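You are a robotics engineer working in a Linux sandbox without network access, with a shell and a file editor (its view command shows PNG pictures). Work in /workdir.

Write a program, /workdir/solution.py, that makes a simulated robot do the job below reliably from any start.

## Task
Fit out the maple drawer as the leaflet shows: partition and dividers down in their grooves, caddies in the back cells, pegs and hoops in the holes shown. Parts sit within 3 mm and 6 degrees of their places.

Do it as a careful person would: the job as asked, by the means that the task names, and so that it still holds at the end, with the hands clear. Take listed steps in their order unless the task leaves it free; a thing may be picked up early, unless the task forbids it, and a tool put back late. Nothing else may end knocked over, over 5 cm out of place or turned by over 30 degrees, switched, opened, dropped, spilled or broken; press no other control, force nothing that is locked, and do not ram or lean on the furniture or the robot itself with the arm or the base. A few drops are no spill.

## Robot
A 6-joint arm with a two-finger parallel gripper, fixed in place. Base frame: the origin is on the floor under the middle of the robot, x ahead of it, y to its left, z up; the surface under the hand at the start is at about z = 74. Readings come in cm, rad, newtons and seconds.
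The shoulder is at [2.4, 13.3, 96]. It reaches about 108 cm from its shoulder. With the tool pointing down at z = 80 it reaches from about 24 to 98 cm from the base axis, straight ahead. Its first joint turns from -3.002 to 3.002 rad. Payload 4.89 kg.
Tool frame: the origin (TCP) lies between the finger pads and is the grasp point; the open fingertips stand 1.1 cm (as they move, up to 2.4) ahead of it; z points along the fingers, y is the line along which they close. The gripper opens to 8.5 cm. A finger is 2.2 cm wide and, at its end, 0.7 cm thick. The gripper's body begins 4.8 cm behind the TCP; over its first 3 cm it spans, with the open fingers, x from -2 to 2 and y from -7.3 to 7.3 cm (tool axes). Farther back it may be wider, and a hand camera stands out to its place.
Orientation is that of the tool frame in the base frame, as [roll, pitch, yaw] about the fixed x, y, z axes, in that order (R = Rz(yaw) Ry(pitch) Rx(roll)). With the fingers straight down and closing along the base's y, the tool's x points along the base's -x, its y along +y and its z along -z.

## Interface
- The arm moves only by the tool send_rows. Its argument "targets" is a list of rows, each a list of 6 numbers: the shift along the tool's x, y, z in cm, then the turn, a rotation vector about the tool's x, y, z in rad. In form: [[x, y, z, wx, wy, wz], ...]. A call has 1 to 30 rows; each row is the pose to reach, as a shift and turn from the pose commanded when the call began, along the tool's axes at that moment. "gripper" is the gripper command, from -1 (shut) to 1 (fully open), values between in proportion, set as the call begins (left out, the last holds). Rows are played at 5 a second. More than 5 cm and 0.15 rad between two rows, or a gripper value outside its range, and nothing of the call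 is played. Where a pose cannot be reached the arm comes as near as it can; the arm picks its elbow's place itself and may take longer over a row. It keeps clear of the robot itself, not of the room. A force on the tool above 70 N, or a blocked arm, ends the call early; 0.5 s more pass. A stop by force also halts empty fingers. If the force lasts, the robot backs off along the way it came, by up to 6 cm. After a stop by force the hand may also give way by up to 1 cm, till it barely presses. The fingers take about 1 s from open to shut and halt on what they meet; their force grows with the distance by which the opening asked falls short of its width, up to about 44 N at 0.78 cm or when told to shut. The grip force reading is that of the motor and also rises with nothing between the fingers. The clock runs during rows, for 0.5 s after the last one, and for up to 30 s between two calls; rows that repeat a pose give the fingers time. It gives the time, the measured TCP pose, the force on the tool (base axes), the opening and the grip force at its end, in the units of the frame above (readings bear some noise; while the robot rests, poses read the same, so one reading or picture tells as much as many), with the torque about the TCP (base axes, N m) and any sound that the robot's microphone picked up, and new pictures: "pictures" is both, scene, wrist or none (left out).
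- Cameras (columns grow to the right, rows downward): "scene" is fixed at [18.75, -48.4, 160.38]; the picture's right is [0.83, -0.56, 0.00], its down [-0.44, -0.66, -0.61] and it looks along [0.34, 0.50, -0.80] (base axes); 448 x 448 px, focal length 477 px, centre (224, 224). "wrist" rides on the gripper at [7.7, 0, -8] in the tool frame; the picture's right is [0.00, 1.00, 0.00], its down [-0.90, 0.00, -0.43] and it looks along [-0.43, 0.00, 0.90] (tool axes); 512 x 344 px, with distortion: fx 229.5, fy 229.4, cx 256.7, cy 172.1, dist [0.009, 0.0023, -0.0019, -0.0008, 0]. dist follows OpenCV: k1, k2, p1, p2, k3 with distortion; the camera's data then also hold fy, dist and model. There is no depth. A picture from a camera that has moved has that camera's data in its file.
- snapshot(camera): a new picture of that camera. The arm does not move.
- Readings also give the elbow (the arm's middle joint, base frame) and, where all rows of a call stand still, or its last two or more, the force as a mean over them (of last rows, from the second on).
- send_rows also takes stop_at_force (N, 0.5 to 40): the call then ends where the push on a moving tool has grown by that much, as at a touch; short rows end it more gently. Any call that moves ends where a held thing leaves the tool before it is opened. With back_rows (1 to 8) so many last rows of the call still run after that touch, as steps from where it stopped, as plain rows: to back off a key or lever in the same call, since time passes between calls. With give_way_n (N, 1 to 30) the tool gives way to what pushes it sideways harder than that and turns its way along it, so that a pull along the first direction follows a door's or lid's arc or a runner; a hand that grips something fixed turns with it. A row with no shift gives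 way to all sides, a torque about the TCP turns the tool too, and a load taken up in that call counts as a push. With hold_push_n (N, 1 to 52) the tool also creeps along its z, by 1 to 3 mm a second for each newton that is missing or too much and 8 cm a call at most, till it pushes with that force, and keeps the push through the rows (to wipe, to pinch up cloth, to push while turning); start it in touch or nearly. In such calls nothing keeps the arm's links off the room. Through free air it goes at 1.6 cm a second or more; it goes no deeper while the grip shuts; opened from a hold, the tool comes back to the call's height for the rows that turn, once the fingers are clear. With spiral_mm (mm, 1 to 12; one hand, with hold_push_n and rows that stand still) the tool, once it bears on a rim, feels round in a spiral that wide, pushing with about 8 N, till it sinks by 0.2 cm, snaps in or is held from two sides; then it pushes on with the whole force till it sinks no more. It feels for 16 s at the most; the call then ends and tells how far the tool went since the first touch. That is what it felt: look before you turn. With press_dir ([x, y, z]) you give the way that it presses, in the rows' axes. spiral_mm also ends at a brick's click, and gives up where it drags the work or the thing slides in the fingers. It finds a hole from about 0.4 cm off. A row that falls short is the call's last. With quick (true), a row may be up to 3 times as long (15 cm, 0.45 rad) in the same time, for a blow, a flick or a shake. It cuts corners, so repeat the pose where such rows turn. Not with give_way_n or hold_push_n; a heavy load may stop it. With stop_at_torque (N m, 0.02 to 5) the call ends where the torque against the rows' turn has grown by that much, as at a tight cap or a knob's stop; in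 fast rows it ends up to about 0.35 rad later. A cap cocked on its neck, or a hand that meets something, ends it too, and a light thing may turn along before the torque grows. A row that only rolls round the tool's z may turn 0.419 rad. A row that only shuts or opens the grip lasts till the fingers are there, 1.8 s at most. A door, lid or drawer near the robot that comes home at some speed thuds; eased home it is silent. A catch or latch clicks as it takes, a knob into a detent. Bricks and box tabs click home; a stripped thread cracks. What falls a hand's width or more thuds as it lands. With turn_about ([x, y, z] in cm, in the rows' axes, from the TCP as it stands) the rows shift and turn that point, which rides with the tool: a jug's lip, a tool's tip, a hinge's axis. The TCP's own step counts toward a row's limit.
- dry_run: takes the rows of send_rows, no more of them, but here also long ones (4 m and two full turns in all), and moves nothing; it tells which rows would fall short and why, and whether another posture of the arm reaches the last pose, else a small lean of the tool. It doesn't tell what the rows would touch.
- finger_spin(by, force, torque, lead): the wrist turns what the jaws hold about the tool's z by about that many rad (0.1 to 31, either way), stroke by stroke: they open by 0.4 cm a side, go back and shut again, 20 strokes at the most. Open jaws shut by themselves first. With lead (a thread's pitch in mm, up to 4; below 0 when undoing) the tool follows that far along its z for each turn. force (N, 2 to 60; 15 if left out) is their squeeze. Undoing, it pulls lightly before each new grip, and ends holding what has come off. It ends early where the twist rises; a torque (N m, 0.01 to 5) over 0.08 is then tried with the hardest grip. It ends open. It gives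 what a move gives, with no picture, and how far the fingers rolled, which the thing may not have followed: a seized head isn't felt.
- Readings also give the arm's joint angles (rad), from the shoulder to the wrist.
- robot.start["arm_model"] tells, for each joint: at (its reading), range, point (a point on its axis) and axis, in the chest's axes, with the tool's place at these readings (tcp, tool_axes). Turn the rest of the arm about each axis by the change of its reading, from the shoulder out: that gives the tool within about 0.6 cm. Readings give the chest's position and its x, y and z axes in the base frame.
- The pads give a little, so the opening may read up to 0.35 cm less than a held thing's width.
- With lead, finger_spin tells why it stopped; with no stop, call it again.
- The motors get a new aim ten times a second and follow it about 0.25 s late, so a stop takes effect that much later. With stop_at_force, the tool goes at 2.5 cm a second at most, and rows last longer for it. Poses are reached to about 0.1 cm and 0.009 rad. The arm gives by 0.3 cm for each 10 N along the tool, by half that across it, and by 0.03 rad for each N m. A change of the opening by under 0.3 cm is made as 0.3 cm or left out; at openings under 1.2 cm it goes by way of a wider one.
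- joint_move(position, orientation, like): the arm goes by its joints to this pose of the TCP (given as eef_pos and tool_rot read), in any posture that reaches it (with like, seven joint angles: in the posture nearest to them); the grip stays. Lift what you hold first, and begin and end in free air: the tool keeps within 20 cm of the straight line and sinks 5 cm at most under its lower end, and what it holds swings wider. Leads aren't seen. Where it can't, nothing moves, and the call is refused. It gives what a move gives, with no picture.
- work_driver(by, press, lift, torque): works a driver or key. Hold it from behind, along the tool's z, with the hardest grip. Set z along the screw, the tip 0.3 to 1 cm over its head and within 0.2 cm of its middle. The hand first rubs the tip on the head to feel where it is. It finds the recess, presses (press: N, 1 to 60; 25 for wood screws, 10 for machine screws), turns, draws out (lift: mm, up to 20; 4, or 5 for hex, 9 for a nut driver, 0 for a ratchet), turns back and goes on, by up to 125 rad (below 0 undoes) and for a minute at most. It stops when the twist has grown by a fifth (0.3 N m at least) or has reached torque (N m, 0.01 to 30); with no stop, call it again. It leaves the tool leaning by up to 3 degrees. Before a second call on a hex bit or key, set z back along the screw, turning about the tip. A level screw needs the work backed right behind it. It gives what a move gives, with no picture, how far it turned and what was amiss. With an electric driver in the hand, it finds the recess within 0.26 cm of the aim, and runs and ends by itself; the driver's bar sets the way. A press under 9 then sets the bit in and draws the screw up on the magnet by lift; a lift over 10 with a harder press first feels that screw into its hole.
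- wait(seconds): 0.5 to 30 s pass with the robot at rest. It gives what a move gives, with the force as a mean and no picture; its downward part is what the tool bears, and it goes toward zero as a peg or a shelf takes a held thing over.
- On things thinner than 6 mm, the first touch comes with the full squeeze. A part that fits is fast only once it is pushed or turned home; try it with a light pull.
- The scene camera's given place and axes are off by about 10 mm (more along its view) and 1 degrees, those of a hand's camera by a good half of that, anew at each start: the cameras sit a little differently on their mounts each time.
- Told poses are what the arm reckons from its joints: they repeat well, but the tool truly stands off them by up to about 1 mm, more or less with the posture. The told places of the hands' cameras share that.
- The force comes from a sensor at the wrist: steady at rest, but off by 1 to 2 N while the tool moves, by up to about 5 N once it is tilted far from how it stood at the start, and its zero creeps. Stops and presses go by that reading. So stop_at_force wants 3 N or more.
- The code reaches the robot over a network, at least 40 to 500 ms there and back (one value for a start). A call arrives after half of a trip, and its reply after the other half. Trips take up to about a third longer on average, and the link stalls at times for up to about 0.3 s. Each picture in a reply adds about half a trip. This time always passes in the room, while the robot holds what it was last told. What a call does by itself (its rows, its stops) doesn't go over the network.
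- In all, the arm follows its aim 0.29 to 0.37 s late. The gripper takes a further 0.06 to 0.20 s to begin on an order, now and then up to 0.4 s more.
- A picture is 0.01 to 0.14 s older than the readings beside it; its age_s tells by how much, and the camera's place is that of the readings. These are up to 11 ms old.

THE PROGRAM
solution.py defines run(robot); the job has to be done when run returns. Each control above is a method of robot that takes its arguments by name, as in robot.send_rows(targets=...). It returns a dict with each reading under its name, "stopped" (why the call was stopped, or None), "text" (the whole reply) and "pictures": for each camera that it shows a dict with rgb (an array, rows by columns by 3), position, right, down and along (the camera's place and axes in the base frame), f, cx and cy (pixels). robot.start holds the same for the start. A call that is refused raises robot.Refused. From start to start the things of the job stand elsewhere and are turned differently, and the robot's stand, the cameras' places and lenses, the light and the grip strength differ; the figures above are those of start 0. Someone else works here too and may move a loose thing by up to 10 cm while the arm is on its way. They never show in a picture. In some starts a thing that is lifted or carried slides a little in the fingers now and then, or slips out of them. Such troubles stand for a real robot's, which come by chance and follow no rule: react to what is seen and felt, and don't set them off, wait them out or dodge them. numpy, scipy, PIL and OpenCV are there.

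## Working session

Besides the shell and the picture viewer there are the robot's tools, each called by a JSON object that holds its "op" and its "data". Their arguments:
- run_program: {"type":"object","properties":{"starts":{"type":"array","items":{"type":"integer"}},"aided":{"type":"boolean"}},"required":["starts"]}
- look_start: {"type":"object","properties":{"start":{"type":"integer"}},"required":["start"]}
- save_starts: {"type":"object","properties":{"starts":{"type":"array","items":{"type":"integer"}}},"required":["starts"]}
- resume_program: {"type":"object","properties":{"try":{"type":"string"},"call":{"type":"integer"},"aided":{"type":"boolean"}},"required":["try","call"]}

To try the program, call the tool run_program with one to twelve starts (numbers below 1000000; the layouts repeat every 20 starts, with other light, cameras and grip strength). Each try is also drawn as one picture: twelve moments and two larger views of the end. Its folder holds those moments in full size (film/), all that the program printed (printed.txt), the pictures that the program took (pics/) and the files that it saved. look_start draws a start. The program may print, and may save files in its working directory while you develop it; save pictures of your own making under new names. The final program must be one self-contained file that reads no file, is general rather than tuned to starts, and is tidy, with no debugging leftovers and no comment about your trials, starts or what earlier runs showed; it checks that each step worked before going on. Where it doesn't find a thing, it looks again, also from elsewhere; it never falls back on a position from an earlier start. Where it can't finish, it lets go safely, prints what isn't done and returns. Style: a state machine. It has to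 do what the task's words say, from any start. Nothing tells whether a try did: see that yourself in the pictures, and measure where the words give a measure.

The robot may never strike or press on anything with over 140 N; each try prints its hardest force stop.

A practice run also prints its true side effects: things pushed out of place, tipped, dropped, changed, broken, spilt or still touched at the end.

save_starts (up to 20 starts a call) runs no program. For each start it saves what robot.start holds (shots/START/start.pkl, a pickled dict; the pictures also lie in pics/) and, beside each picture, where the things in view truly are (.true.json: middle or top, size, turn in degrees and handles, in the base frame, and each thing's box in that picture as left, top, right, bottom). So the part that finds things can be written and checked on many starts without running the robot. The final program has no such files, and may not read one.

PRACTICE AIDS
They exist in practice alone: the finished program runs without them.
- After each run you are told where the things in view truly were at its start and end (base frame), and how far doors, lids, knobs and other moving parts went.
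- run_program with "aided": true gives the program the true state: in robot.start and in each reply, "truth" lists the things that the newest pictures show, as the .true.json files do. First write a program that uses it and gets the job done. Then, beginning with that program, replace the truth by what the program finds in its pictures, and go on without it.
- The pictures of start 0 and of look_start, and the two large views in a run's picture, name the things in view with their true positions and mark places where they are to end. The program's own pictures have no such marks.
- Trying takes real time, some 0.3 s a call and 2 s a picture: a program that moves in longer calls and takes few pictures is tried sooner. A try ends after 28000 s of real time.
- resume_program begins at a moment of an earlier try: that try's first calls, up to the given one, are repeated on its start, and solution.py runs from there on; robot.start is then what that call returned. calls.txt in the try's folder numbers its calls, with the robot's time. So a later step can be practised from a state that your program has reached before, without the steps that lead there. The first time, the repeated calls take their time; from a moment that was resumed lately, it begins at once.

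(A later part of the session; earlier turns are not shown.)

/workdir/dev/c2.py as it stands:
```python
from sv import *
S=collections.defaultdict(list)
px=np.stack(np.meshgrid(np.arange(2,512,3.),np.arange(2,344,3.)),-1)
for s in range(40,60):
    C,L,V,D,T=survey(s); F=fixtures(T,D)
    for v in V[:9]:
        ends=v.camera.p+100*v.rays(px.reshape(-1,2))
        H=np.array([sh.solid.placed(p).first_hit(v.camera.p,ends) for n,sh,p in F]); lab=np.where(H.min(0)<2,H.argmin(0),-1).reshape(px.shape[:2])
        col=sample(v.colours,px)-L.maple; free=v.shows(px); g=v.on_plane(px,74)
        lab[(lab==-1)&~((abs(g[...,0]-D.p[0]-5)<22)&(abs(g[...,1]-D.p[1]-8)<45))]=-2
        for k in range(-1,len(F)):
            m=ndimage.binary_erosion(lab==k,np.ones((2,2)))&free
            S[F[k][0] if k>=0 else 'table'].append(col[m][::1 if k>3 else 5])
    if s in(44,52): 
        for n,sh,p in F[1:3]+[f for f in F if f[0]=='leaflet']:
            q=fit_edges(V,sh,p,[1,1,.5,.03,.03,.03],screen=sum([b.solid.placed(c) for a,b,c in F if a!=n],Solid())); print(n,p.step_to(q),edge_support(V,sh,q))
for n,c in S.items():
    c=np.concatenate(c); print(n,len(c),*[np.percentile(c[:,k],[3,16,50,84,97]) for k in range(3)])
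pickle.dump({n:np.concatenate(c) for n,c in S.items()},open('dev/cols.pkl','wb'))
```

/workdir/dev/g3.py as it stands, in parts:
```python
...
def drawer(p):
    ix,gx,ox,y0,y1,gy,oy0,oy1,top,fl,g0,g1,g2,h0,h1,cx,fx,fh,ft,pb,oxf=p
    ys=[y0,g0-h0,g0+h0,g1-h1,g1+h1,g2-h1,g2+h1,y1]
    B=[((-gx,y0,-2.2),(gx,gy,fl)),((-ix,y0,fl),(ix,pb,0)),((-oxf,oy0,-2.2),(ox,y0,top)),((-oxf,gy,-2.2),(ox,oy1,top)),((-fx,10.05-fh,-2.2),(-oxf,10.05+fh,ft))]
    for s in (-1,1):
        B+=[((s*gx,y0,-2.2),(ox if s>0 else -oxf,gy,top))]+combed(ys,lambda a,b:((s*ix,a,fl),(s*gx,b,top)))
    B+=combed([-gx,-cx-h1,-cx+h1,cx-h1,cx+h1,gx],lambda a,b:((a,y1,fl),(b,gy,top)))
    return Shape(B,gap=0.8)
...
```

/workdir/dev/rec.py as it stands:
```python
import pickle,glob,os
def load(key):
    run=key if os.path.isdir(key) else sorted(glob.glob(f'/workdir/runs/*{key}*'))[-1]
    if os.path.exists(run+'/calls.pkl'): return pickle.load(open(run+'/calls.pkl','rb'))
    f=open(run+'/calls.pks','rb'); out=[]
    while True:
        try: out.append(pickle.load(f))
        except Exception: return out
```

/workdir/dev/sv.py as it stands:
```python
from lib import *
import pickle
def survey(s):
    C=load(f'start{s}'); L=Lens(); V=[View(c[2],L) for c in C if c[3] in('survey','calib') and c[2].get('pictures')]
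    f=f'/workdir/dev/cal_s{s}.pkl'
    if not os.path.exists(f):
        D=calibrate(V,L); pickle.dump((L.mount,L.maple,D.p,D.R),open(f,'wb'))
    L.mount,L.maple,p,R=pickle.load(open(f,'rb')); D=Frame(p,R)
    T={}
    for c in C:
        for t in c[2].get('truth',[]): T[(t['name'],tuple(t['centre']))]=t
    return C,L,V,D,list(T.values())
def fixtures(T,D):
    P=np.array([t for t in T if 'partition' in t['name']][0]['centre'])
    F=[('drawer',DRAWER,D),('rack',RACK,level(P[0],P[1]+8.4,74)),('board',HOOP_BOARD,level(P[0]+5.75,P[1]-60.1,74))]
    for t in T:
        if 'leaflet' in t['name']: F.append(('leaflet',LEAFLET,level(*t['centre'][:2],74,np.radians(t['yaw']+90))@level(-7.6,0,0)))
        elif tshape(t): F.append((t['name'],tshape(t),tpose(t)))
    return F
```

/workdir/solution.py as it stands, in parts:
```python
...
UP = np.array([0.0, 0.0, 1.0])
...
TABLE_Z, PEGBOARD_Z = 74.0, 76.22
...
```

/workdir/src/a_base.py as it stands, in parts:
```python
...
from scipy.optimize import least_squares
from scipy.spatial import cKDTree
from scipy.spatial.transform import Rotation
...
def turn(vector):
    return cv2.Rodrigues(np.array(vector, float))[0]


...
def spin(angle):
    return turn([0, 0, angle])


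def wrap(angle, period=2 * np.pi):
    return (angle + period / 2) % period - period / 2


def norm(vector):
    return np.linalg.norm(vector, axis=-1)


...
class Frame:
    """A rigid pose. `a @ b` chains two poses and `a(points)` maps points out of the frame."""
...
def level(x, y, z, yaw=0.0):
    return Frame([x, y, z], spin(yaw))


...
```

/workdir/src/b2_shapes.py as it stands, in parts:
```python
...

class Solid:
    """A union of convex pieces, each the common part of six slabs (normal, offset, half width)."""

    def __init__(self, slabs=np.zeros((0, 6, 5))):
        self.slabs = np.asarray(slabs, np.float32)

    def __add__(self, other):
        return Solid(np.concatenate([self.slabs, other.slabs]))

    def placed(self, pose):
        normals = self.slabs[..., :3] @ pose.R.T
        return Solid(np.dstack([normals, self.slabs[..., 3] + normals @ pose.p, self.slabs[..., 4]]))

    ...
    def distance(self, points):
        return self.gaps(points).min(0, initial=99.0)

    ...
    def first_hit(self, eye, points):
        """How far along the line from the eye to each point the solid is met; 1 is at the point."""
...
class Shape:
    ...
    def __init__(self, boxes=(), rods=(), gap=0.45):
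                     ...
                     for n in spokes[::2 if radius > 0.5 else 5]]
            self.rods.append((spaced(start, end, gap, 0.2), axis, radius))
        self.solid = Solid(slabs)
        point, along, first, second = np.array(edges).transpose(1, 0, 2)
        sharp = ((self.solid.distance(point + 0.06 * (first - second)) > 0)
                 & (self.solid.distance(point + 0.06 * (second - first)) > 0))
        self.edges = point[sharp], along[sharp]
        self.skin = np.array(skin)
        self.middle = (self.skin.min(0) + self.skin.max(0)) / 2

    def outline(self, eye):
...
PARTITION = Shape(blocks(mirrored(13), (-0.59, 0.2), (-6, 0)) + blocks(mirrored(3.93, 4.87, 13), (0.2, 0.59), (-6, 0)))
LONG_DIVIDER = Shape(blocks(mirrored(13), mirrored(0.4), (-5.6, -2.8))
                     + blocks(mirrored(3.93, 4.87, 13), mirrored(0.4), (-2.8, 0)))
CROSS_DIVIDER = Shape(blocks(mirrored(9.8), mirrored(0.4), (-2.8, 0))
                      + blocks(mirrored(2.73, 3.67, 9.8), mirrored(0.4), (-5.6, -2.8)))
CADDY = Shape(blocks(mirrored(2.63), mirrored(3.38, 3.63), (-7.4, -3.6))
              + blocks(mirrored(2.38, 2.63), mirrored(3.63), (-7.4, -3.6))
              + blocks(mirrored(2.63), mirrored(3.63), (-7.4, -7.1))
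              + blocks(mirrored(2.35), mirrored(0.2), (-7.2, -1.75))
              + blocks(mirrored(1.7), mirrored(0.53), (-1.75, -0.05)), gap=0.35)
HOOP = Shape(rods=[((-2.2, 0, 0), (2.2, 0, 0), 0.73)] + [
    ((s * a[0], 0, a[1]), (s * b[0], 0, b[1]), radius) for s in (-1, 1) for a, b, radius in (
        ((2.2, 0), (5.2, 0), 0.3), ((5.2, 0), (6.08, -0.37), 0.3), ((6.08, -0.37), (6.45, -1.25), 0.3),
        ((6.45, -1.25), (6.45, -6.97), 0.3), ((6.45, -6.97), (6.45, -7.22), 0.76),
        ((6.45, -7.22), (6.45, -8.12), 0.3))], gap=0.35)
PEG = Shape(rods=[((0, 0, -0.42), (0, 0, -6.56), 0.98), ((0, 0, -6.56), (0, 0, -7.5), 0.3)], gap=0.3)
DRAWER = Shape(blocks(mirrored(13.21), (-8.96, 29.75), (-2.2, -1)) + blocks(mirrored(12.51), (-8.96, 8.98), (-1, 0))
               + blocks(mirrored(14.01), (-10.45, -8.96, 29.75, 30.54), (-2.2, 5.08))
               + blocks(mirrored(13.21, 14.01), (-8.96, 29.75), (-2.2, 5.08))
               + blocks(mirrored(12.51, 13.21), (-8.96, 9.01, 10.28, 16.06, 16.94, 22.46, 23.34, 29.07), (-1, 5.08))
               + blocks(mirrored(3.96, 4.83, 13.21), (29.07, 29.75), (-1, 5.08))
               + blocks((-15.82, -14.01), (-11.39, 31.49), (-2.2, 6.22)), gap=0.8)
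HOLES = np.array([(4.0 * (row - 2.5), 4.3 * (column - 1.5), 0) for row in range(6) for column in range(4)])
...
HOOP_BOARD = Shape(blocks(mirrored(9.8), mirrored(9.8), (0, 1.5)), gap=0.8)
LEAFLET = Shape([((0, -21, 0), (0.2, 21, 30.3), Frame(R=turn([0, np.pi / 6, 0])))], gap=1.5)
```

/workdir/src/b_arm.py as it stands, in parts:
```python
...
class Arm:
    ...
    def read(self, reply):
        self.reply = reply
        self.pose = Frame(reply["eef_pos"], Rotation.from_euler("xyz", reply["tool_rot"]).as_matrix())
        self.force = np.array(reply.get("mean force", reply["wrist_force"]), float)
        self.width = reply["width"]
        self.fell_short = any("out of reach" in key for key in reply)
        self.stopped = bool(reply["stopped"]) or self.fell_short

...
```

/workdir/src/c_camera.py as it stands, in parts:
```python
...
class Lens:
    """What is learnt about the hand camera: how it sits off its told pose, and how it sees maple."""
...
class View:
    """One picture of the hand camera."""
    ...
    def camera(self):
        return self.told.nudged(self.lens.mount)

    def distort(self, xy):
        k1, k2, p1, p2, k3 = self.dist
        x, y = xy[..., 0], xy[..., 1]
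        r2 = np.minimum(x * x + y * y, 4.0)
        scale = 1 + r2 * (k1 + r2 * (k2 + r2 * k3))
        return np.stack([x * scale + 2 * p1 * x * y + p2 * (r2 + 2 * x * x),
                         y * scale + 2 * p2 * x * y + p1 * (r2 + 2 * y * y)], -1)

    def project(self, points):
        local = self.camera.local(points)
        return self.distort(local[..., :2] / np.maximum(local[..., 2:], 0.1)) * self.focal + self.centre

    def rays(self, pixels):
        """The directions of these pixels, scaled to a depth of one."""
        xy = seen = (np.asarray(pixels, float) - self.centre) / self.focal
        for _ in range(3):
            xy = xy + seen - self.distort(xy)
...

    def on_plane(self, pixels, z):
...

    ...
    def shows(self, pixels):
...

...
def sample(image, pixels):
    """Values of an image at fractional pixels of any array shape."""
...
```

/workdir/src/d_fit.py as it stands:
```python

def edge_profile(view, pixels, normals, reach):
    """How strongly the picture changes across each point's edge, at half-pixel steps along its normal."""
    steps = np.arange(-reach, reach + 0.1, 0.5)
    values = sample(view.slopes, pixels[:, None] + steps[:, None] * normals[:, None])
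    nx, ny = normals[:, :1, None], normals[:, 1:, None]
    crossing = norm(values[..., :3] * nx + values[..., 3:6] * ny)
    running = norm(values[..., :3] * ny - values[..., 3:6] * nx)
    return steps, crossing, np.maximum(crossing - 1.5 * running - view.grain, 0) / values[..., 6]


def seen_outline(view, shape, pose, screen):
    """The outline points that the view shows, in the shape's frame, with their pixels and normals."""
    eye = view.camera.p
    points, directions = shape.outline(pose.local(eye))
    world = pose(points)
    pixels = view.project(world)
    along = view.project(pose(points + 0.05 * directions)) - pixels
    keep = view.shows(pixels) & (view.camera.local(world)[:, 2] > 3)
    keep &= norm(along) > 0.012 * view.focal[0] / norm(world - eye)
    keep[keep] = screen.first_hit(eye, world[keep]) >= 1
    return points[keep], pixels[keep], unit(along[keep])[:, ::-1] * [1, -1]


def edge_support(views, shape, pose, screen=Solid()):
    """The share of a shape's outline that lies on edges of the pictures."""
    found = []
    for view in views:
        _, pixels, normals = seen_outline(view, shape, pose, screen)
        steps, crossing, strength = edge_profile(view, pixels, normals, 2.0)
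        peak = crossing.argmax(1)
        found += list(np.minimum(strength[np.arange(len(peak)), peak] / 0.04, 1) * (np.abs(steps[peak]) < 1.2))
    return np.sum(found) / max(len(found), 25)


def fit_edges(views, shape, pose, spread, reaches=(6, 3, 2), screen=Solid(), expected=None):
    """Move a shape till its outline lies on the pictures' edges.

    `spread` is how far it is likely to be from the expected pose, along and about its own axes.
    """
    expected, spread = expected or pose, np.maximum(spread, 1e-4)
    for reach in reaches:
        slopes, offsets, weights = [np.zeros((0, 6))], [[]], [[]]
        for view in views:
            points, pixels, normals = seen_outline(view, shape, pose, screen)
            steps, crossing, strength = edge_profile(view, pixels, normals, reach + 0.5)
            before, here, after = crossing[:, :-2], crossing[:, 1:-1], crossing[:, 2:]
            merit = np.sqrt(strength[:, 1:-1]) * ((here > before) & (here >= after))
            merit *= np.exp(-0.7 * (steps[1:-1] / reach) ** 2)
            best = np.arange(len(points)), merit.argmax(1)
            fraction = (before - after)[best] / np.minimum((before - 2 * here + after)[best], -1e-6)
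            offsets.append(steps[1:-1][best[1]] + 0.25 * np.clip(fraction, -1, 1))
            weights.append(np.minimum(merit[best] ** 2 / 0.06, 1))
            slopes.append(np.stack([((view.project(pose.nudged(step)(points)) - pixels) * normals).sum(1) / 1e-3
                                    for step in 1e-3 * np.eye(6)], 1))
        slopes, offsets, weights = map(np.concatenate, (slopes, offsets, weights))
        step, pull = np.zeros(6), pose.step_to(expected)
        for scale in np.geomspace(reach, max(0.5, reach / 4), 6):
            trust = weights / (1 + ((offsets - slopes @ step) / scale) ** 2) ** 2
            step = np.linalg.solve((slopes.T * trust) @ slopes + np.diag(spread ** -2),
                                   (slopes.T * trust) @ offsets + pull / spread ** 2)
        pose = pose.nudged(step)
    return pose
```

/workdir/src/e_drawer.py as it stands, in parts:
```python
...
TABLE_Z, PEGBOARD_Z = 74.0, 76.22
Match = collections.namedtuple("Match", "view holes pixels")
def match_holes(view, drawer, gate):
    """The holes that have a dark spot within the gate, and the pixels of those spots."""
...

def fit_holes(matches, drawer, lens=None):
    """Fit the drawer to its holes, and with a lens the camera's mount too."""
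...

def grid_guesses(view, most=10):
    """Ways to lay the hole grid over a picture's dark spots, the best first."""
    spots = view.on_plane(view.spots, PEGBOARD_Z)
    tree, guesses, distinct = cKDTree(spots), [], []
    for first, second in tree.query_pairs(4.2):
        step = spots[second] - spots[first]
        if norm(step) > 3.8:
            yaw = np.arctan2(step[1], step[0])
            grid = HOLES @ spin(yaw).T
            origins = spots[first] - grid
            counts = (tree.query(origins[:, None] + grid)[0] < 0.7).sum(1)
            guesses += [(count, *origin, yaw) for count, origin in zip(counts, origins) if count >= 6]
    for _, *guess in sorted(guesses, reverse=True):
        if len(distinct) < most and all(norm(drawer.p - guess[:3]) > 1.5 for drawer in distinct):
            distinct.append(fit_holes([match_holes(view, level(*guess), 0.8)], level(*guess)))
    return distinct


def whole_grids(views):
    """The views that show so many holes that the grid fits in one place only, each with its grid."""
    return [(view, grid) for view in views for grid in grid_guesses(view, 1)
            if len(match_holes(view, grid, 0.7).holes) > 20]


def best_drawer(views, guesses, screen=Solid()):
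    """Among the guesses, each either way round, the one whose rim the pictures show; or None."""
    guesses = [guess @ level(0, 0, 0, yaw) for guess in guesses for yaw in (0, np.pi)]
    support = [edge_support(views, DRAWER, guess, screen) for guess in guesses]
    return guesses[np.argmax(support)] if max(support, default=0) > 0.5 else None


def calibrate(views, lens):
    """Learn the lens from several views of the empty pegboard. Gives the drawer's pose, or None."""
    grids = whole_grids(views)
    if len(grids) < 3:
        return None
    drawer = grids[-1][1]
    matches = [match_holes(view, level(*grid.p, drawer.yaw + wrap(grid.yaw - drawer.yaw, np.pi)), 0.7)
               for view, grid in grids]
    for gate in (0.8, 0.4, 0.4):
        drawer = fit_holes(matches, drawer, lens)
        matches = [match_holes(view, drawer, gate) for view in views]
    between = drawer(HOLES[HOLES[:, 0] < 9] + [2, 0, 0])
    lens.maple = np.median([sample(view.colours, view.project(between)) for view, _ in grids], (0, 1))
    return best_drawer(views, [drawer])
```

View /workdir/dev/t.png

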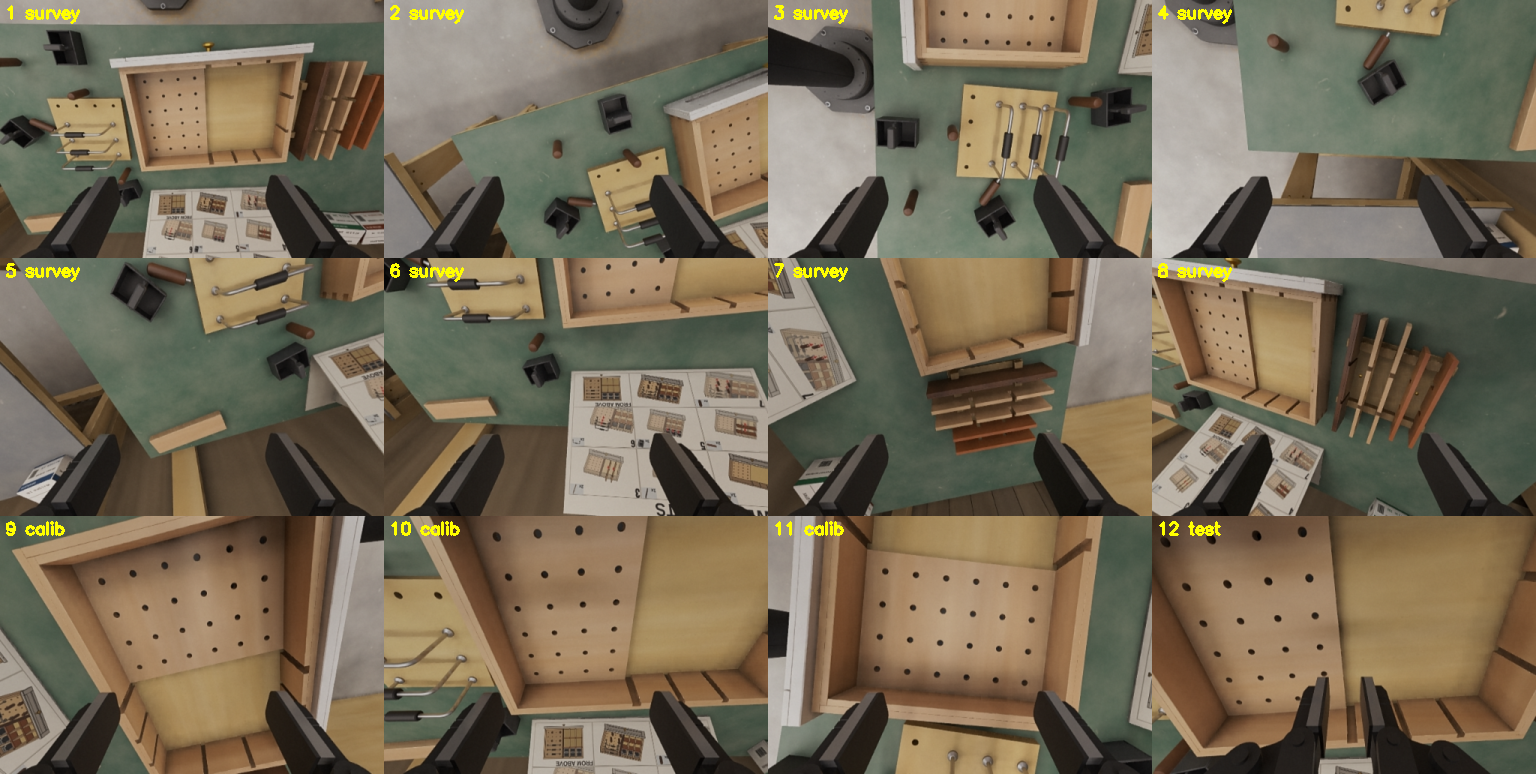

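```bash
cd /workdir; python - <<'E'
s=open('src/e_drawer.py').read()
i=s.index("def grid_guesses"); j=s.index("def best_drawer")
s=s[:i]+'''def grid_guesses(view, most=10):
    """Ways to lay the hole grid over a picture's dark spots, the best first, each as pose and match."""
    spots = view.on_plane(view.spots, PEGBOARD_Z)
    tree, guesses, distinct = cKDTree(spots), [], []
    for first, second in tree.query_pairs(4.6):
        step = spots[second] - spots[first]
        yaw = np.arctan2(step[1], step[0])
        grid = HOLES @ spin(yaw).T * max(norm(step), 3.4) / 4.0
        for origin, gaps, nearest in zip(spots[first] - grid, *tree.query((spots[first] - grid)[:, None] + grid)):
            if np.sum(gaps < 0.7) >= 6:
                guesses.append((level(*origin, yaw), Match(view, HOLES[gaps < 0.7], view.spots[nearest[gaps < 0.7]])))
    for pose, match in sorted(guesses, key=lambda guess: -len(guess[1].holes)):
        if len(distinct) < most and all(norm(other.p - pose.p) > 2 for other, _ in distinct):
            distinct.append((fit_holes([match], pose), match))
    return distinct


def whole_grids(views):
    """The guesses with so many holes that the grid fits in one place only."""
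    return [(pose, match) for view in views for pose, match in grid_guesses(view, 1) if len(match.holes) > 20]


'''+s[j:]
s=s.replace('''    drawer = grids[-1][1]
    matches = [match_holes(view, level(*grid.p, drawer.yaw + wrap(grid.yaw - drawer.yaw, np.pi)), 0.7)
               for view, grid in grids]
''','''    drawer = grids[-1][0]
    matches = [match._replace(holes=match.holes * np.sign(pose.R[:, 0] @ drawer.R[:, 0])) for pose, match in grids]
''').replace("sample(view.colours, view.project(between)) for view, _ in grids]","sample(match.view.colours, match.view.project(between)) for _, match in grids]")
open('src/e_drawer.py','w').write(s)
E
cat > dev/t3.py <<'E'
from lib import *
for s in range(40,60):
    C=load(f'start{s}'); L=Lens(); V=[View(c[2],L) for c in C if c[3] in('survey','calib') and c[2].get('pictures')]
    print(s,[len(g[1].holes) if g else 0 for v in V for g in grid_guesses(v,1) or [None]],end=' '); D=calibrate(V,L); print(D.p,L.mount[:3],L.maple)
E
time python dev/t3.py; rm dev/cal_s*; python dev/c2.py
```

```text
40 [24, 18, 18, 0, 0, 6, 6, 19, 24, 24, 23] [53.42  4.93 76.22] [0.43 0.47 0.42] [ 0.19 -0.28  5.16]
41 [24, 18, 18, 0, 0, 0, 0, 20, 24, 24, 24] [53.51  4.91 76.22] [0.12 0.17 0.26] [ 0.16 -0.26  5.14]
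42 [24, 20, 24, 0, 0, 0, 0, 24, 24, 24, 24] [62.31 -0.49 76.22] [-0.25  0.05  0.88] [ 0.24 -0.28  5.12]
43 [24, 22, 24, 0, 0, 0, 0, 21, 24, 24, 23] [56.68 -0.76 76.22] [ 0.4   0.44 -0.62] [ 0.19 -0.3   5.08]
44 [21, 0, 24, 0, 16, 20, 0, 24, 24, 24, 24] [73.45 -5.01 76.22] [ 0.15 -0.01 -0.85] [ 0.17 -0.3   5.25]
45 [24, 18, 12, 0, 0, 12, 0, 24, 24, 24, 24] [67.1  10.25 76.22] [-0.33  0.38 -0.37] [ 0.18 -0.25  5.28]
46 [24, 21, 24, 0, 0, 6, 0, 24, 24, 24, 24] [61.28 -0.59 76.22] [-0.03  0.07 -0.91] [ 0.14 -0.24  5.26]
47 [24, 19, 24, 0, 0, 8, 0, 24, 24, 24, 24] [63.52 -0.1  76.22] [-0.47 -0.43 -0.68] [ 0.21 -0.25  5.24]
48 [24, 17, 6, 0, 0, 13, 0, 18, 24, 24, 24] [70.31 15.21 76.22] [ 0.36 -0.15  0.31] [ 0.15 -0.21  5.19]
49 [24, 18, 24, 0, 0, 8, 0, 24, 24, 24, 24] [62.39 -0.45 76.22] [-0.31  0.19  0.57] [ 0.16 -0.29  5.19]
50 [24, 21, 24, 0, 0, 0, 0, 24, 24, 24, 24] [58.56 -0.04 76.22] [0.35 0.53 1.04] [ 0.26 -0.33  5.24]
51 [24, 17, 24, 0, 7, 9, 0, 24, 24, 24, 24] [62.63 -5.42 76.22] [-0.15 -0.85 -1.38] [ 0.16 -0.2   5.23]
52 [24, 18, 12, 0, 0, 6, 0, 24, 24, 24, 24] [61.71 10.61 76.22] [ 0.28 -0.42  0.19] [ 0.19 -0.26  5.06]
53 [24, 14, 24, 0, 0, 8, 0, 24, 24, 24, 24] [66.34 -0.07 76.22] [-0.05  0.39  1.31] [ 0.18 -0.3   5.12]
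54 [24, 18, 21, 0, 0, 8, 0, 24, 24, 24, 24] [63.82  4.72 76.22] [-0.16  0.08 -0.33] [ 0.18 -0.27  4.98]
55 [24, 17, 12, 0, 0, 7, 0, 24, 24, 24, 24] [63.56 10.09 76.22] [-0.05 -0.35  1.68] [ 0.2  -0.26  4.95]
56 [24, 20, 24, 0, 0, 0, 0, 19, 24, 24, 24] [58.36 -5.19 76.22] [-0.3  -0.01  1.36] [ 0.2  -0.29  5.24]
57 [24, 21, 24, 0, 0, 10, 0, 19, 24, 24, 24] [54.89 -0.27 76.22] [-0.2   0.5   0.67] [ 0.21 -0.28  5.09]
58 [22, 6, 24, 0, 15, 16, 0, 23, 24, 20, 24] [73.46 -4.99 76.22] [ 0.14 -0.07  0.26] [ 0.17 -0.26  5.28]
59 [24, 24, 24, 0, 0, 10, 0, 17, 24, 24, 24] [52.37  0.3  76.22] [ 0.64 -0.08  0.18] [ 0.16 -0.24  5.19]
rack [-0.09 -0.   -0.1   0.    0.    0.  ] 0.26280989640237873
board [ 0.    0.04 -0.03 -0.    0.    0.  ] 0.6455097252365533
rack [-0.07 -0.1   0.07  0.01 -0.    0.  ] 0.21854217951641755
board [-0.03 -0.05 -0.03 -0.    0.   -0.  ] 0.6732491714223162
table 72007 [-0.35 -0.32 -0.27 -0.19 -0.04] [0.01 0.05 0.08 0.11 0.16] [-0.88 -0.6  -0.42 -0.28  0.  ]
drawer 113200 [-0.13 -0.03  0.01  0.11  0.21] [-0.23 -0.15 -0.04  0.03  0.21] [-0.89 -0.47 -0.09  0.06  0.19]
rack 3124 [0.02 0.04 0.07 0.12 0.19] [-0.29 -0.17 -0.12 -0.09 -0.05] [-1.58 -1.15 -0.78 -0.52 -0.36]
board 20205 [-0.07 -0.06 -0.04 -0.02  0.02] [-0.16 -0.11 -0.08 -0.05 -0.03] [-0.35 -0.11  0.01  0.09  0.12]
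grooved partition 3486 [0.04 0.11 0.18 0.23 0.28] [-0.32 -0.22 -0.11  0.03  0.09] [-1.86 -1.59 -1.18 -0.74 -0.57]
long divider 24366 [-0.01  0.03  0.11  0.17  0.24] [-0.28 -0.18 -0.11 -0.02  0.01] [-1.27 -1.02 -0.7  -0.19 -0.03]
cross divider 16796 [0.16 0.26 0.35 0.4  0.44] [-0.41 -0.36 -0.3  -0.15 -0.06] [-1.44 -1.26 -1.02 -0.56 -0.42]
plate peg 9346 [-0.1   0.07  0.17  0.24  0.28] [-0.23 -0.18 -0.11  0.02  0.08] [-1.51 -1.33 -1.09 -0.65 -0.45]
lid hoop 9602 [-0.21 -0.13 -0.08 -0.02  0.02] [-0.09  0.01  0.15  0.2   0.22] [-1.24 -1.   -0.75 -0.27 -0.04]
lift-out caddy 36481 [-0.21 -0.16 -0.12 -0.08 -0.03] [0.06 0.14 0.2  0.23 0.26] [-2.25 -1.84 -1.27 -0.85 -0.52]
leaflet 8451 [-0.1  -0.09 -0.08  0.04  0.09] [-0.12  0.02  0.16  0.17  0.18] [-0.62 -0.36  0.03  0.16  0.19]
real	0m20.233s
user	0m20.173s
sys	0m0.240s
```

```bash
cd /workdir; python - <<'E'
s=open('src/b2_shapes.py').read()
s=s.replace('''        self.middle = (self.skin.min(0) + self.skin.max(0)) / 2
''','''        self.middle, self.size = (self.skin.min(0) + self.skin.max(0)) / 2, np.ptp(self.skin, axis=0)

    def turned(self, axes):
        """The pose that turns the shape about its middle."""
        return Frame(self.middle - axes @ self.middle, axes)

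    @functools.cached_property
    def probes(self):
        """A few points in the shape's thick parts, and a few on its edges and wires with their directions."""
        random = np.random.default_rng(0)
        cloud = self.middle + self.size * random.uniform(-0.5, 0.5, (6000, 3))
        depth = -self.solid.distance(cloud)
        wires = [(line, np.tile(axis, (len(line), 1))) for line, axis, radius in self.rods if radius < 0.5]
        points, directions = map(np.concatenate, zip(self.edges, *wires))
        chosen = scattered(points, 40)
        inner = cloud[depth > min(0.3, 0.45 * depth.max()) * (1 if not self.rods else 1.1)]
        return inner[scattered(inner, 20)], points[chosen], directions[chosen]
''')
s=s.replace('''class Solid:''','''def scattered(points, count):
    """The indices of so many points that lie far apart."""
    chosen, gaps = [], norm(points - points.mean(0))
    for _ in range(count):
        chosen.append(gaps.argmax())
        gaps = np.minimum(gaps, norm(points - points[chosen[-1]]))
    return chosen


class Solid:''')
open('src/b2_shapes.py','w').write(s)
E
cat > src/f_search.py <<'E'


# ------------------------------------------------------------------------------ finding things

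RANDOM = np.random.default_rng(1)
QUARTER_TURNS = [turn(np.pi / 2 * np.array(steps)) for steps in
                 ((0, 0, 0), (1, 0, 0), (-1, 0, 0), (0, 1, 0), (0, -1, 0), (2, 0, 0))]
HALF_TURNS = [np.eye(3)] + [turn(np.pi * axis) for axis in np.eye(3)[::-1]]


class Clues:
    """What one picture holds beyond the known things: how far it sees, and where its other edges are."""

    def __init__(self, view, things):
        self.view, self.camera = view, view.camera
        screen, eye = sum((shape.solid.placed(pose) for shape, pose in things), Solid()), view.camera.p
        pixels = np.stack(np.meshgrid(*[np.arange(1.5, side, 4) for side in view.size]), -1)
        depth = 100 * screen.first_hit(eye, eye + 100 * view.rays(pixels).reshape(-1, 3))
        self.depth = cv2.resize(depth.reshape(pixels.shape[:2]), view.size, interpolation=cv2.INTER_NEAREST) * view.free
        known = np.zeros_like(view.free)
        for shape, pose in things:
            _, pixels, normals = seen_outline(view, shape, pose, screen)
            for step in range(-4, 5):
                known[self.cells(pixels + step * normals[:, ::-1] * [1, -1])] = 1
        fresh = view.free > cv2.dilate(known, np.ones((3, 3), np.uint8))
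        self.edge_gaps = np.array([self.gaps_to_edges(angle, fresh) for angle in np.arange(8) * np.pi / 8])

    def cells(self, pixels):
        columns, rows = np.moveaxis(np.clip(pixels + 0.5, 0, self.view.size - 1).astype(np.int32), -1, 0)
        return rows, columns

    def gaps_to_edges(self, angle, fresh):
        """Each pixel's distance, in quarter pixels, to an edge that runs at this angle."""
        normal = np.float32([-np.sin(angle), np.cos(angle)])
        crossing, strength = edge_strength(self.view, self.view.slopes, *normal)
        sides = [cv2.warpAffine(crossing, np.c_[np.eye(2), side * normal], self.view.size) for side in (-1, 1)]
        strength = strength * fresh * (crossing >= np.maximum(*sides))
        gaps = [cv2.distanceTransform(np.uint8(strength < least), cv2.DIST_L2, 3) + extra
                for least, extra in ((0.03, 0), (0.012, 1))]
        return np.uint8(np.minimum(4 * np.minimum(*gaps), 255))

    def locate(self, points):
        """The pixels of points, their depths, and whether they would be seen."""
        local = (points - np.float32(self.camera.p)) @ np.float32(self.camera.R)
        depth = np.maximum(local[..., 2], 1)
        pixels = self.view.distort(local[..., :2] / depth[..., None]) * np.float32(self.view.focal)
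        cells = self.cells(pixels + np.float32(self.view.centre))
        return local, cells, (depth > 3) & (depth < self.depth[cells] + 0.3)

    def colour_votes(self, likeness, points):
        _, cells, seen = self.locate(points)
        return likeness[cells] * seen

    def edge_votes(self, points, directions, slack):
        local, cells, seen = self.locate(points)
        way = directions @ np.float32(self.camera.R)
        way = way[..., :2] * local[..., 2:] - local[..., :2] * way[..., 2:]
        sector = np.int32(np.arctan2(way[..., 1], way[..., 0]) * (8 / np.pi) + 8.5) % 8
        reach = 4 * (1.2 + slack * self.view.focal[0] / np.maximum(local[..., 2], 3))
        return (np.maximum(1 - self.edge_gaps[(sector, *cells)] / reach, 0) - 0.3) * seen


def likeness(view, kind):
    """Per pixel, from -1 to 1: how much its colour is that of this kind of thing."""
    mean, spread = np.float32(kind.colour)
    return np.clip(1.3 - (((view.colours - view.lens.maple - mean) / spread) ** 2).sum(2) / 5, -1, 1)


class Search:
    """Looks for things of one kind in several pictures, by scoring and improving many guessed poses."""

    def __init__(self, clues, kind, fallen=False):
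        self.clues, self.kind, self.shape, self.fallen = clues, kind, kind.shape, fallen
        self.likeness = [np.float16(likeness(clue.view, kind)) for clue in clues]
        inner, edge, self.directions = map(np.float32, self.shape.probes)
        self.inner, self.edge = inner - np.float32(self.shape.middle), edge - np.float32(self.shape.middle)

    def scores(self, middles, axes, slack):
        total = np.zeros(len(middles))
        for batch in np.array_split(np.arange(len(middles)), 1 + len(middles) // 3000):
            back, place = np.float32(axes[batch]).transpose(0, 2, 1), np.float32(middles[batch, None])
            inner, edge, directions = self.inner @ back + place, self.edge @ back + place, self.directions @ back
            for clue, colour in zip(self.clues, self.likeness):
                votes = clue.colour_votes(colour, inner)
                near = votes.any(1)
                total[batch[near]] += (votes[near].mean(1, dtype=float)
                                       + 2 * clue.edge_votes(edge[near], directions[near], slack).mean(1))
        return total

    def guesses(self, low, high, count):
        """Poses that put some point of the shape where the pictures agree on its colour."""
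        cloud = np.float32(RANDOM.uniform(low, high, (80000, 3)))
        votes = sum(clue.colour_votes(colour, cloud) for clue, colour in zip(self.clues, self.likeness))
        chance = np.clip(np.float64(votes) - 0.5, 1e-3, 2) ** 2
        seeds = cloud[RANDOM.choice(len(cloud), count, p=chance / chance.sum())]
        stances = np.array(QUARTER_TURNS if self.fallen else [axes for axes, _ in self.kind.stances])
        stance = RANDOM.integers(len(stances), size=count)
        tilts = RANDOM.normal(size=(count, 3)) * RANDOM.choice([0.03, 0.2, 0.6], (count, 1)) * self.fallen
        axes = (Rotation.from_rotvec(RANDOM.uniform(-np.pi, np.pi, (count, 1)) * UP)
                * Rotation.from_rotvec(tilts)).as_matrix() @ stances[stance]
        middles = seeds - np.einsum("nij,nj->ni", axes, RANDOM.choice(self.inner, count))
        if not self.fallen:
            middles[:, 2] = np.array([TABLE_Z + rise - ((self.shape.skin - self.shape.middle) @ turned[2]).min()
                                      for turned, rise in self.kind.stances])[stance]
        return middles, axes

    def improved(self, middles, axes, slack, brood=12):
        """Each pose, or the best of some slightly different ones."""
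        steps = RANDOM.normal(size=(len(middles), brood, 6)) * slack * (np.arange(brood) / brood)[:, None]
        steps[..., 3:] /= (norm(self.shape.size * (1 - np.eye(3))) / 3 if self.fallen else max(self.shape.size) / 3)
        steps *= 1 if self.fallen else [1, 1, 0, 0, 0, 1]
        turns = Rotation.from_rotvec(steps[..., 3:].reshape(-1, 3)).as_matrix().reshape(-1, brood, 3, 3)
        middles, axes = middles[:, None] + steps[..., :3], axes[:, None] @ turns if self.fallen else turns @ axes[:, None]
        scores = self.scores(middles.reshape(-1, 3), axes.reshape(-1, 3, 3), slack).reshape(-1, brood)
        best = np.arange(len(scores)), scores.argmax(1)
        return middles[best], axes[best], scores[best]

    def distinct(self, middles, axes, scores, count, apart):
        """The best poses that differ from each other."""
        length = np.argmax(self.shape.size)
        kept = []
        for index in np.argsort(-scores)[:20 * count]:
            gaps = np.maximum(norm(middles[kept] - middles[index]),
                              norm(np.abs(axes[kept] - axes[index])[:, :, length]) * self.shape.size[length] / 2)
            if len(kept) < count and gaps.min(initial=99) > apart:
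                kept.append(index)
        return middles[kept], axes[kept]

    def candidates(self, low, high):
        middles, axes = self.guesses(low, high, 30000 if self.fallen else 8000)
        middles, axes = self.distinct(middles, axes, self.scores(middles, axes, 1.3), 200, 1.0)
        for slack, count in ((1.3, 150), (1.0, 100), (0.7, 60), (0.5, 30), (0.3, 20), (0.2, 12)):
            for _ in range(4 if self.fallen else 2):
                middles, axes, scores = self.improved(middles, axes, slack)
            middles, axes = self.distinct(middles, axes, scores, count, 1.0)
        return [Frame(middle - turned @ self.shape.middle, turned) for middle, turned in zip(middles, axes)]
E
python - <<'E'
s=open('/workdir/src/d_fit.py').read()
i=s.index("def edge_profile"); j=s.index("def seen_outline")
s=s[:i]+'''def edge_strength(view, slopes, nx, ny):
    """How fast the colour changes along a normal, and how much that looks like an edge across it."""
    crossing = norm(slopes[..., :3] * nx + slopes[..., 3:6] * ny)
    running = norm(slopes[..., :3] * ny - slopes[..., 3:6] * nx)
    return crossing, np.maximum(crossing - 1.5 * running - view.grain, 0) / slopes[..., 6]


def edge_profile(view, pixels, normals, reach):
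    """The edge strength at half-pixel steps along each point's normal."""
    steps = np.arange(-reach, reach + 0.1, 0.5)
    slopes = sample(view.slopes, pixels[:, None] + steps[:, None] * normals[:, None])
    return steps, *edge_strength(view, slopes, normals[:, :1, None], normals[:, 1:, None])


'''+s[j:]
open('/workdir/src/d_fit.py','w').write(s)
E
cat > dev/kinds.py <<'E'
from sv import *
K=collections.namedtuple('K','name shape colour stances')
I=np.eye(3)
KS={'partition':K('partition',PARTITION,((.17,-.1,-1.2),(.07,.12,.4)),[(I,.8)]),
'long':K('long',LONG_DIVIDER,((.1,-.1,-.55),(.08,.09,.42)),[(I,.8)]),
'cross':K('cross',CROSS_DIVIDER,((.34,-.26,-.92),(.07,.11,.35)),[(I,.8)]),
'caddy':K('caddy',CADDY,((-.12,.19,-1.35),(.05,.05,.55)),[(I,0)]),
'hoop':K('hoop',HOOP,((-.09,.16,-.85),(.05,.06,.3)),[(I,.6)]),
'peg':K('peg',PEG,((.17,-.09,-1.03),(.08,.1,.33)),[(I,0),(QUARTER_TURNS[3],0)]),
'board':K('board',HOOP_BOARD,((-.04,-.08,-.05),(.035,.045,.2)),[(I,0)]),
'leaflet':K('leaflet',LEAFLET,((-.06,.14,0),(.06,.07,.25)),[(I,0)])}
E
cat > dev/t4.py <<'E'
from kinds import *
import time
for s in map(int,sys.argv[1:]):
    C,L,V,D,T=survey(s); F=fixtures(T,D); t=time.time()
    CL=[Clues(v,[(DRAWER,D)]) for v in V[:9]]; print('clues',time.time()-t)
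    for n,k in KS.items():
        t=time.time(); S=Search(CL,k); c=S.candidates((25,-58,74.3),(115,70,84 if n!='leaflet' else 95))
        tr=[p(sh.middle) for nn,sh,p in F if n in nn]
        sc=S.scores(np.array([p(k.shape.middle) for p in c]),np.array([p.R for p in c]),.2)
        print(n,len(tr),'%.1fs'%(time.time()-t),' '.join('%.1f(%.1f)'%(x,min([norm(p(k.shape.middle)-q) for q in tr],default=-1)) for p,x in zip(c,sc)))
E
python dev/t4.py 40 55
```

```text
clues 1.2980372905731201
partition 1 1.1s 3.3(0.3) 3.3(0.2) 2.4(2.0) 2.4(1.3) 2.4(3.7) 2.4(3.4) 2.3(1.2) 2.2(3.1) 2.2(3.5) 2.2(4.7) 2.1(4.2) 2.0(5.4)
long 2 1.4s 4.5(0.1) 4.4(0.1) 3.8(0.1) 3.8(0.1) 3.2(1.9) 3.2(2.5) 3.0(1.7) 2.9(27.8) 2.8(37.7) 2.8(27.9) 2.7(37.3) 2.6(1.0)
cross 2 0.9s 4.4(0.1) 4.0(0.1) 3.9(0.1) 3.7(0.2) 2.9(1.1) 2.9(2.8) 2.8(1.2) 2.6(1.2) 2.6(2.3) 2.5(2.1) 2.4(3.4) 2.3(4.0)
caddy 3 0.8s 4.7(0.2) 4.2(0.1) 3.5(42.9) 3.3(0.1) 2.7(1.3) 2.5(3.1) 2.4(1.4) 2.2(1.6) 2.2(43.1) 2.2(1.8) 2.2(1.2) 2.0(1.3)
hoop 3 1.1s 5.3(0.1) 5.0(0.3) 4.9(0.2) 4.8(0.2) 4.8(0.1) 4.7(0.3) 2.7(31.9) 2.7(29.4) 2.7(31.7) 2.6(29.7) 2.5(30.0) 2.5(29.5)
peg 4 1.0s 7.8(0.2) 6.9(0.1) 5.3(0.3) 5.2(0.7) 3.9(25.0) 3.6(0.1) 2.7(53.5) 2.7(49.8) 2.6(49.1) 2.6(48.4) 2.6(40.0) 2.6(43.6)
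board 1 1.4s 6.2(0.1) 5.7(0.1) 5.7(0.1) 5.5(0.1) 3.8(4.1) 3.8(2.2) 2.9(2.6) 2.9(2.8) 2.9(2.9) 2.8(2.7) 2.7(4.7) 2.7(2.6)
leaflet 0 1.6s 4.5(-1.0) 3.7(-1.0) 3.1(-1.0) 2.8(-1.0) 2.7(-1.0) 2.7(-1.0) 2.7(-1.0) 2.6(-1.0) 2.6(-1.0) 2.5(-1.0) 2.5(-1.0) 2.5(-1.0)
clues 1.4383134841918945
partition 1 1.0s 4.1(0.1) 3.9(0.2) 3.0(2.6) 2.9(1.9) 2.8(2.2) 2.7(2.1) 2.3(4.7) 2.3(1.6) 2.3(2.1) 2.2(1.9) 2.1(2.7) 2.1(4.0)
long 2 1.3s 4.6(0.0) 4.5(0.1) 4.4(0.1) 3.6(37.1) 3.6(30.5) 3.4(37.0) 3.4(26.8) 3.3(33.5) 3.3(2.1) 3.3(1.8) 3.3(37.0) 3.3(29.7)
cross 2 0.9s 3.7(0.2) 3.3(0.0) 3.0(0.1) 2.8(0.1) 2.7(2.4) 2.4(2.3) 2.4(2.1) 1.9(2.0) 1.9(0.9) 1.9(3.8) 1.8(1.6) 1.6(5.3)
caddy 3 0.8s 7.4(0.1) 6.7(0.1) 4.1(2.2) 4.1(0.0) 3.4(2.5) 3.3(17.4) 2.4(1.6) 2.2(18.9) 1.7(16.4) 1.7(1.1) 1.6(17.8) 1.3(12.8)
hoop 3 1.0s 7.5(0.2) 7.5(0.1) 7.4(0.2) 7.4(0.2) 4.2(0.1) 2.1(29.2) 2.1(29.3) 2.0(29.3) 2.0(29.2) 1.5(29.3) 1.4(29.2) 1.3(39.4)
peg 4 1.0s 6.8(0.0) 4.9(0.1) 4.5(0.1) 3.8(1.2) 3.2(58.8) 3.1(59.8) 2.9(59.1) 2.9(58.7) 2.8(60.0) 2.8(60.8) 2.8(56.2) 2.8(56.9)
board 1 1.4s 6.9(0.1) 6.8(0.1) 6.7(0.1) 6.7(0.1) 3.6(2.0) 3.5(4.4) 3.4(4.1) 3.3(3.1) 3.1(4.2) 3.0(4.1) 2.7(2.8) 2.7(3.8)
leaflet 0 1.3s 3.8(-1.0) 2.5(-1.0) 2.5(-1.0) 2.5(-1.0) 2.4(-1.0) 2.3(-1.0) 2.2(-1.0) 2.1(-1.0) 2.0(-1.0) 2.0(-1.0) 1.9(-1.0) 1.9(-1.0)
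```

```bash
cd /workdir; python - <<'E'
s=open('/workdir/src/f_search.py').read()
s=s.replace('''        length = np.argmax(self.shape.size)
        kept = []
        for index in np.argsort(-scores)[:20 * count]:
            gaps = np.maximum(norm(middles[kept] - middles[index]),
                              norm(np.abs(axes[kept] - axes[index])[:, :, length]) * self.shape.size[length] / 2)
            if len(kept) < count and gaps.min(initial=99) > apart:
                kept.append(index)
''','''        spans, kept = axes.transpose(0, 2, 1) * self.shape.size[:, None] / 2, []
        for index in np.argsort(-scores)[:20 * count]:
            swings = np.minimum(norm(spans[kept] - spans[index]), norm(spans[kept] + spans[index])).max(1)
            if len(kept) < count and np.maximum(norm(middles[kept] - middles[index]), swings).min(initial=99) > 1.4:
                kept.append(index)
''').replace("scores, count, apart):","scores, count):").replace("200, 1.0)","200)").replace("scores, count, 1.0)","scores, count)")
s=s.replace('''    def guesses(self, low, high, count):
        """Poses that put some point of the shape where the pictures agree on its colour."""
        cloud = np.float32(RANDOM.uniform(low, high, (80000, 3)))
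''','''    def guesses(self, cloud, count):
        """Poses that put the shape on those points of the cloud where the pictures agree on its colour."""
''').replace('''    def candidates(self, low, high):
        middles, axes = self.guesses(low, high, ''','''    def candidates(self, cloud):
        middles, axes = self.guesses(np.float32(cloud), ''')
s=s.replace('''def likeness(view, kind):
    """Per pixel, from -1 to 1: how much its colour is that of this kind of thing."""
    mean, spread = np.float32(kind.colour)
''','''def likeness(view, colour):
    """Per pixel, from -1 to 1: how like it is to a colour, given as mean and spread beside maple."""
    mean, spread = np.float32(colour)
''').replace("likeness(clue.view, kind))","likeness(clue.view, kind.colour))")
s+='''

def table_outline(views):
    """The convex outline of the green table top."""
    cloud = np.stack(np.meshgrid(np.arange(0.0, 140), np.arange(-90.0, 90), [TABLE_Z]), -1)[:, :, 0]
    votes = 0
    for view in views:
        pixels = view.project(cloud)
        votes = votes + sample(likeness(view, TABLE_COLOUR), pixels) * view.shows(pixels)
    return Delaunay(cloud[ndimage.binary_opening(votes > 0.7, np.ones((4, 4)))][::7, :2])
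'''
s=s.replace("RANDOM = np","TABLE_COLOUR = (-0.27, 0.08, -0.45), (0.05, 0.045, 0.3)\nRANDOM = np")
open('/workdir/src/f_search.py','w').write(s)
s=open('/workdir/src/a_base.py').read()
s=s.replace("import cKDTree","import Delaunay, cKDTree")
open('/workdir/src/a_base.py','w').write(s)
s=open('/workdir/src/d_fit.py').read()
i=s.index("def edge_support"); j=s.index("def fit_edges")
s=s[:i]+'''def edge_hits(views, shape, pose, screen):
    """For each outline point in each picture, from 0 to 1: how well it lies on an edge."""
    hits = []
    for view in views:
        _, pixels, normals = seen_outline(view, shape, pose, screen)
        steps, crossing, strength = edge_profile(view, pixels, normals, 2.0)
        peak = crossing.argmax(1)
        hits += list(np.minimum(strength[np.arange(len(peak)), peak] / 0.04, 1) * (np.abs(steps[peak]) < 1.2))
    return np.array(hits)


def edge_support(views, shape, pose, screen=Solid()):
    """The share of a shape's outline that lies on edges of the pictures."""
    hits = edge_hits(views, shape, pose, screen)
    return hits.sum() / max(len(hits), 25)


'''+s[j:]
open('/workdir/src/d_fit.py','w').write(s)
E
cat > dev/t4.py <<'E'
from kinds import *
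import time
N=dict(leaflet=1,board=1,partition=1,long=2,cross=2,hoop=3,caddy=3,peg=4)
for s in map(int,sys.argv[1:]):
    C,L,V,D,T=survey(s); F=fixtures(T,D); V=V[:9]; things=[(DRAWER,D)]; tab=table_outline(V); print(s,tab.min_bound,tab.max_bound); t=time.time()
    for n,cnt in N.items():
        k=KS[n]; CL=[Clues(v,things) for v in V]; S=Search(CL,k)
        cloud=RANDOM.uniform((*tab.min_bound,74.3),(*tab.max_bound,84),(100000,3)); cloud=cloud[tab.find_simplex(cloud[:,:2])>=0]
        tr=[p for nn,sh,p in F if n in nn]; screen=sum((sh.solid.placed(p) for sh,p in things),Solid()); out=[]; got=[]
        for p in S.candidates(cloud):
            if any(k.shape.solid.placed(q).distance(p(k.shape.probes[0])).min()<.3 for q in got): continue
            lying=abs(p.R[2,2])<.5
            p=fit_edges(V,k.shape,p,[.05,.5,.5,.1,.01,.01] if lying else [.5,.5,.05,.003,.003,.1],(3,2),screen)
            q=min(tr,key=lambda q:norm(q(k.shape.middle)-p(k.shape.middle)),default=p); e=norm(q(k.shape.middle)-p(k.shape.middle))
            v=np.concatenate([c.colour_votes(l,np.float32(p(k.shape.probes[0]))) for c,l in zip(CL,S.likeness)]).astype(float)
            h=edge_hits(V,k.shape,p,screen); h2=edge_hits(V,k.shape,p@k.shape.turned(HALF_TURNS[2 if lying else 1]@(HALF_TURNS[1] if lying else I)),screen)
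            out.append('e%.1f[s%.2f c%.2f%s]'%(e,h.mean(),v.sum()/(v!=0).sum(),' f%d/%d'%((h-.4).sum()*(1 if p.R[1,1]>0 or lying else -1),(h2-.4).sum()) if n=='partition' or lying else '')); got.append(p)
            if len(got)>cnt: break
        things+=[(k.shape,p) for p in got[:cnt]]
        print('  ',n,*out, got[0].p if n=='leaflet' else '')
    print('  t',time.time()-t)
E
python dev/t4.py 40 55 56 48
```

```text
40 [ 31. -54.] [102.  84.]
   leaflet e0.0[s0.51 c0.81] e0.0[s0.17 c0.90] [73.38 18.98 74.12]
   board e0.1[s0.83 c0.73] 
   partition e0.1[s0.78 c0.58 f280/191] e4.7[s0.37 c0.41 f27/-48] 
   long e0.1[s0.73 c0.75] e0.1[s0.81 c0.64] e28.1[s0.22 c0.75] 
   cross e0.1[s0.65 c0.77] e0.1[s0.87 c0.61] 
   hoop e0.1[s0.75 c0.91] e0.1[s0.64 c0.93] e0.1[s0.66 c0.87] e31.9[s0.33 c0.29] 
   caddy e0.1[s0.68 c0.81] e0.1[s0.68 c0.77] e42.8[s0.27 c0.43] e0.2[s0.64 c0.91] 
   peg e0.1[s0.87 c0.91] e0.1[s0.86 c0.74] e0.4[s0.83 c0.86 f120/66] e0.1[s0.86 c0.90] e24.7[s0.26 c0.35] 
  t 21.31246304512024
55 [ 42. -49.] [112.  89.]
   leaflet e0.0[s0.87 c0.73] e0.0[s0.23 c0.64] [90.84 21.53 74.21]
   board e0.0[s0.72 c0.78] 
   partition e0.1[s0.78 c0.74 f296/215] e5.1[s0.34 c0.43 f-41/-53] 
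   long e0.0[s0.73 c0.73] e26.9[s0.15 c0.92] 
   cross e0.0[s0.56 c0.77] e0.0[s0.73 c0.54] 
   hoop e0.1[s0.61 c0.94] e0.1[s0.58 c0.92] e0.1[s0.68 c0.95] e29.4[s0.35 c0.46] 
   caddy e0.1[s0.66 c0.91] e0.1[s0.66 c0.69] e0.1[s0.71 c0.61] e17.3[s0.21 c0.58] 
   peg e0.0[s0.85 c0.95] e0.1[s0.91 c0.76] e0.1[s0.77 c0.82] e0.3[s0.66 c0.56 f98/29] e61.2[s0.27 c0.84 f-25/-37] 
  t 21.299474239349365
56 [ 37. -64.] [107.  74.]
   leaflet e0.0[s0.83 c0.73] e0.0[s0.18 c0.80] [80.61 12.3  74.16]
   board e0.0[s0.83 c0.68] 
   partition e0.1[s0.73 c0.60 f-260/328] e8.1[s0.41 c0.32 f9/-19] 
   long e0.1[s0.74 c0.64] e0.1[s0.73 c0.60] e38.7[s0.19 c0.77] 
   cross e0.1[s0.73 c0.52] e0.1[s0.81 c0.61] 
   hoop e0.1[s0.59 c0.93] e0.1[s0.71 c0.95] e0.1[s0.73 c0.92] e34.1[s0.31 c0.34] 
   caddy e0.0[s0.67 c0.84] e0.1[s0.66 c0.81] e46.8[s0.28 c0.44] e2.4[s0.21 c0.78] 
   peg e0.0[s0.86 c0.95] e0.1[s0.88 c0.92] e0.1[s0.84 c0.72] e0.1[s0.85 c0.90] e14.6[s0.39 c0.74] 
  t 21.171414375305176
48 [ 51. -64.] [122.  75.]
   leaflet e0.0[s0.85 c0.81] e0.0[s0.39 c0.79] [97.87 16.14 74.16]
   board e0.2[s0.76 c0.76] 
   partition e0.2[s0.63 c0.73 f-252/343] e3.8[s0.28 c0.39 f-116/-149] 
   long e0.2[s0.71 c0.82] e0.2[s0.67 c0.77] e32.5[s0.18 c0.83] 
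   cross e0.2[s0.76 c0.72] e0.2[s0.65 c0.67] 
   hoop e0.2[s0.69 c0.91] e0.2[s0.67 c0.96] e0.2[s0.55 c0.98] e15.1[s0.24 c0.55] 
   caddy e0.2[s0.65 c0.78] e0.2[s0.63 c0.82] e0.2[s0.67 c0.78] 
   peg e0.2[s0.88 c0.94] e0.2[s0.86 c0.92] e0.2[s0.89 c0.97] e0.2[s0.90 c0.90] e47.9[s0.17 c0.64] 
  t 20.765339612960815
```

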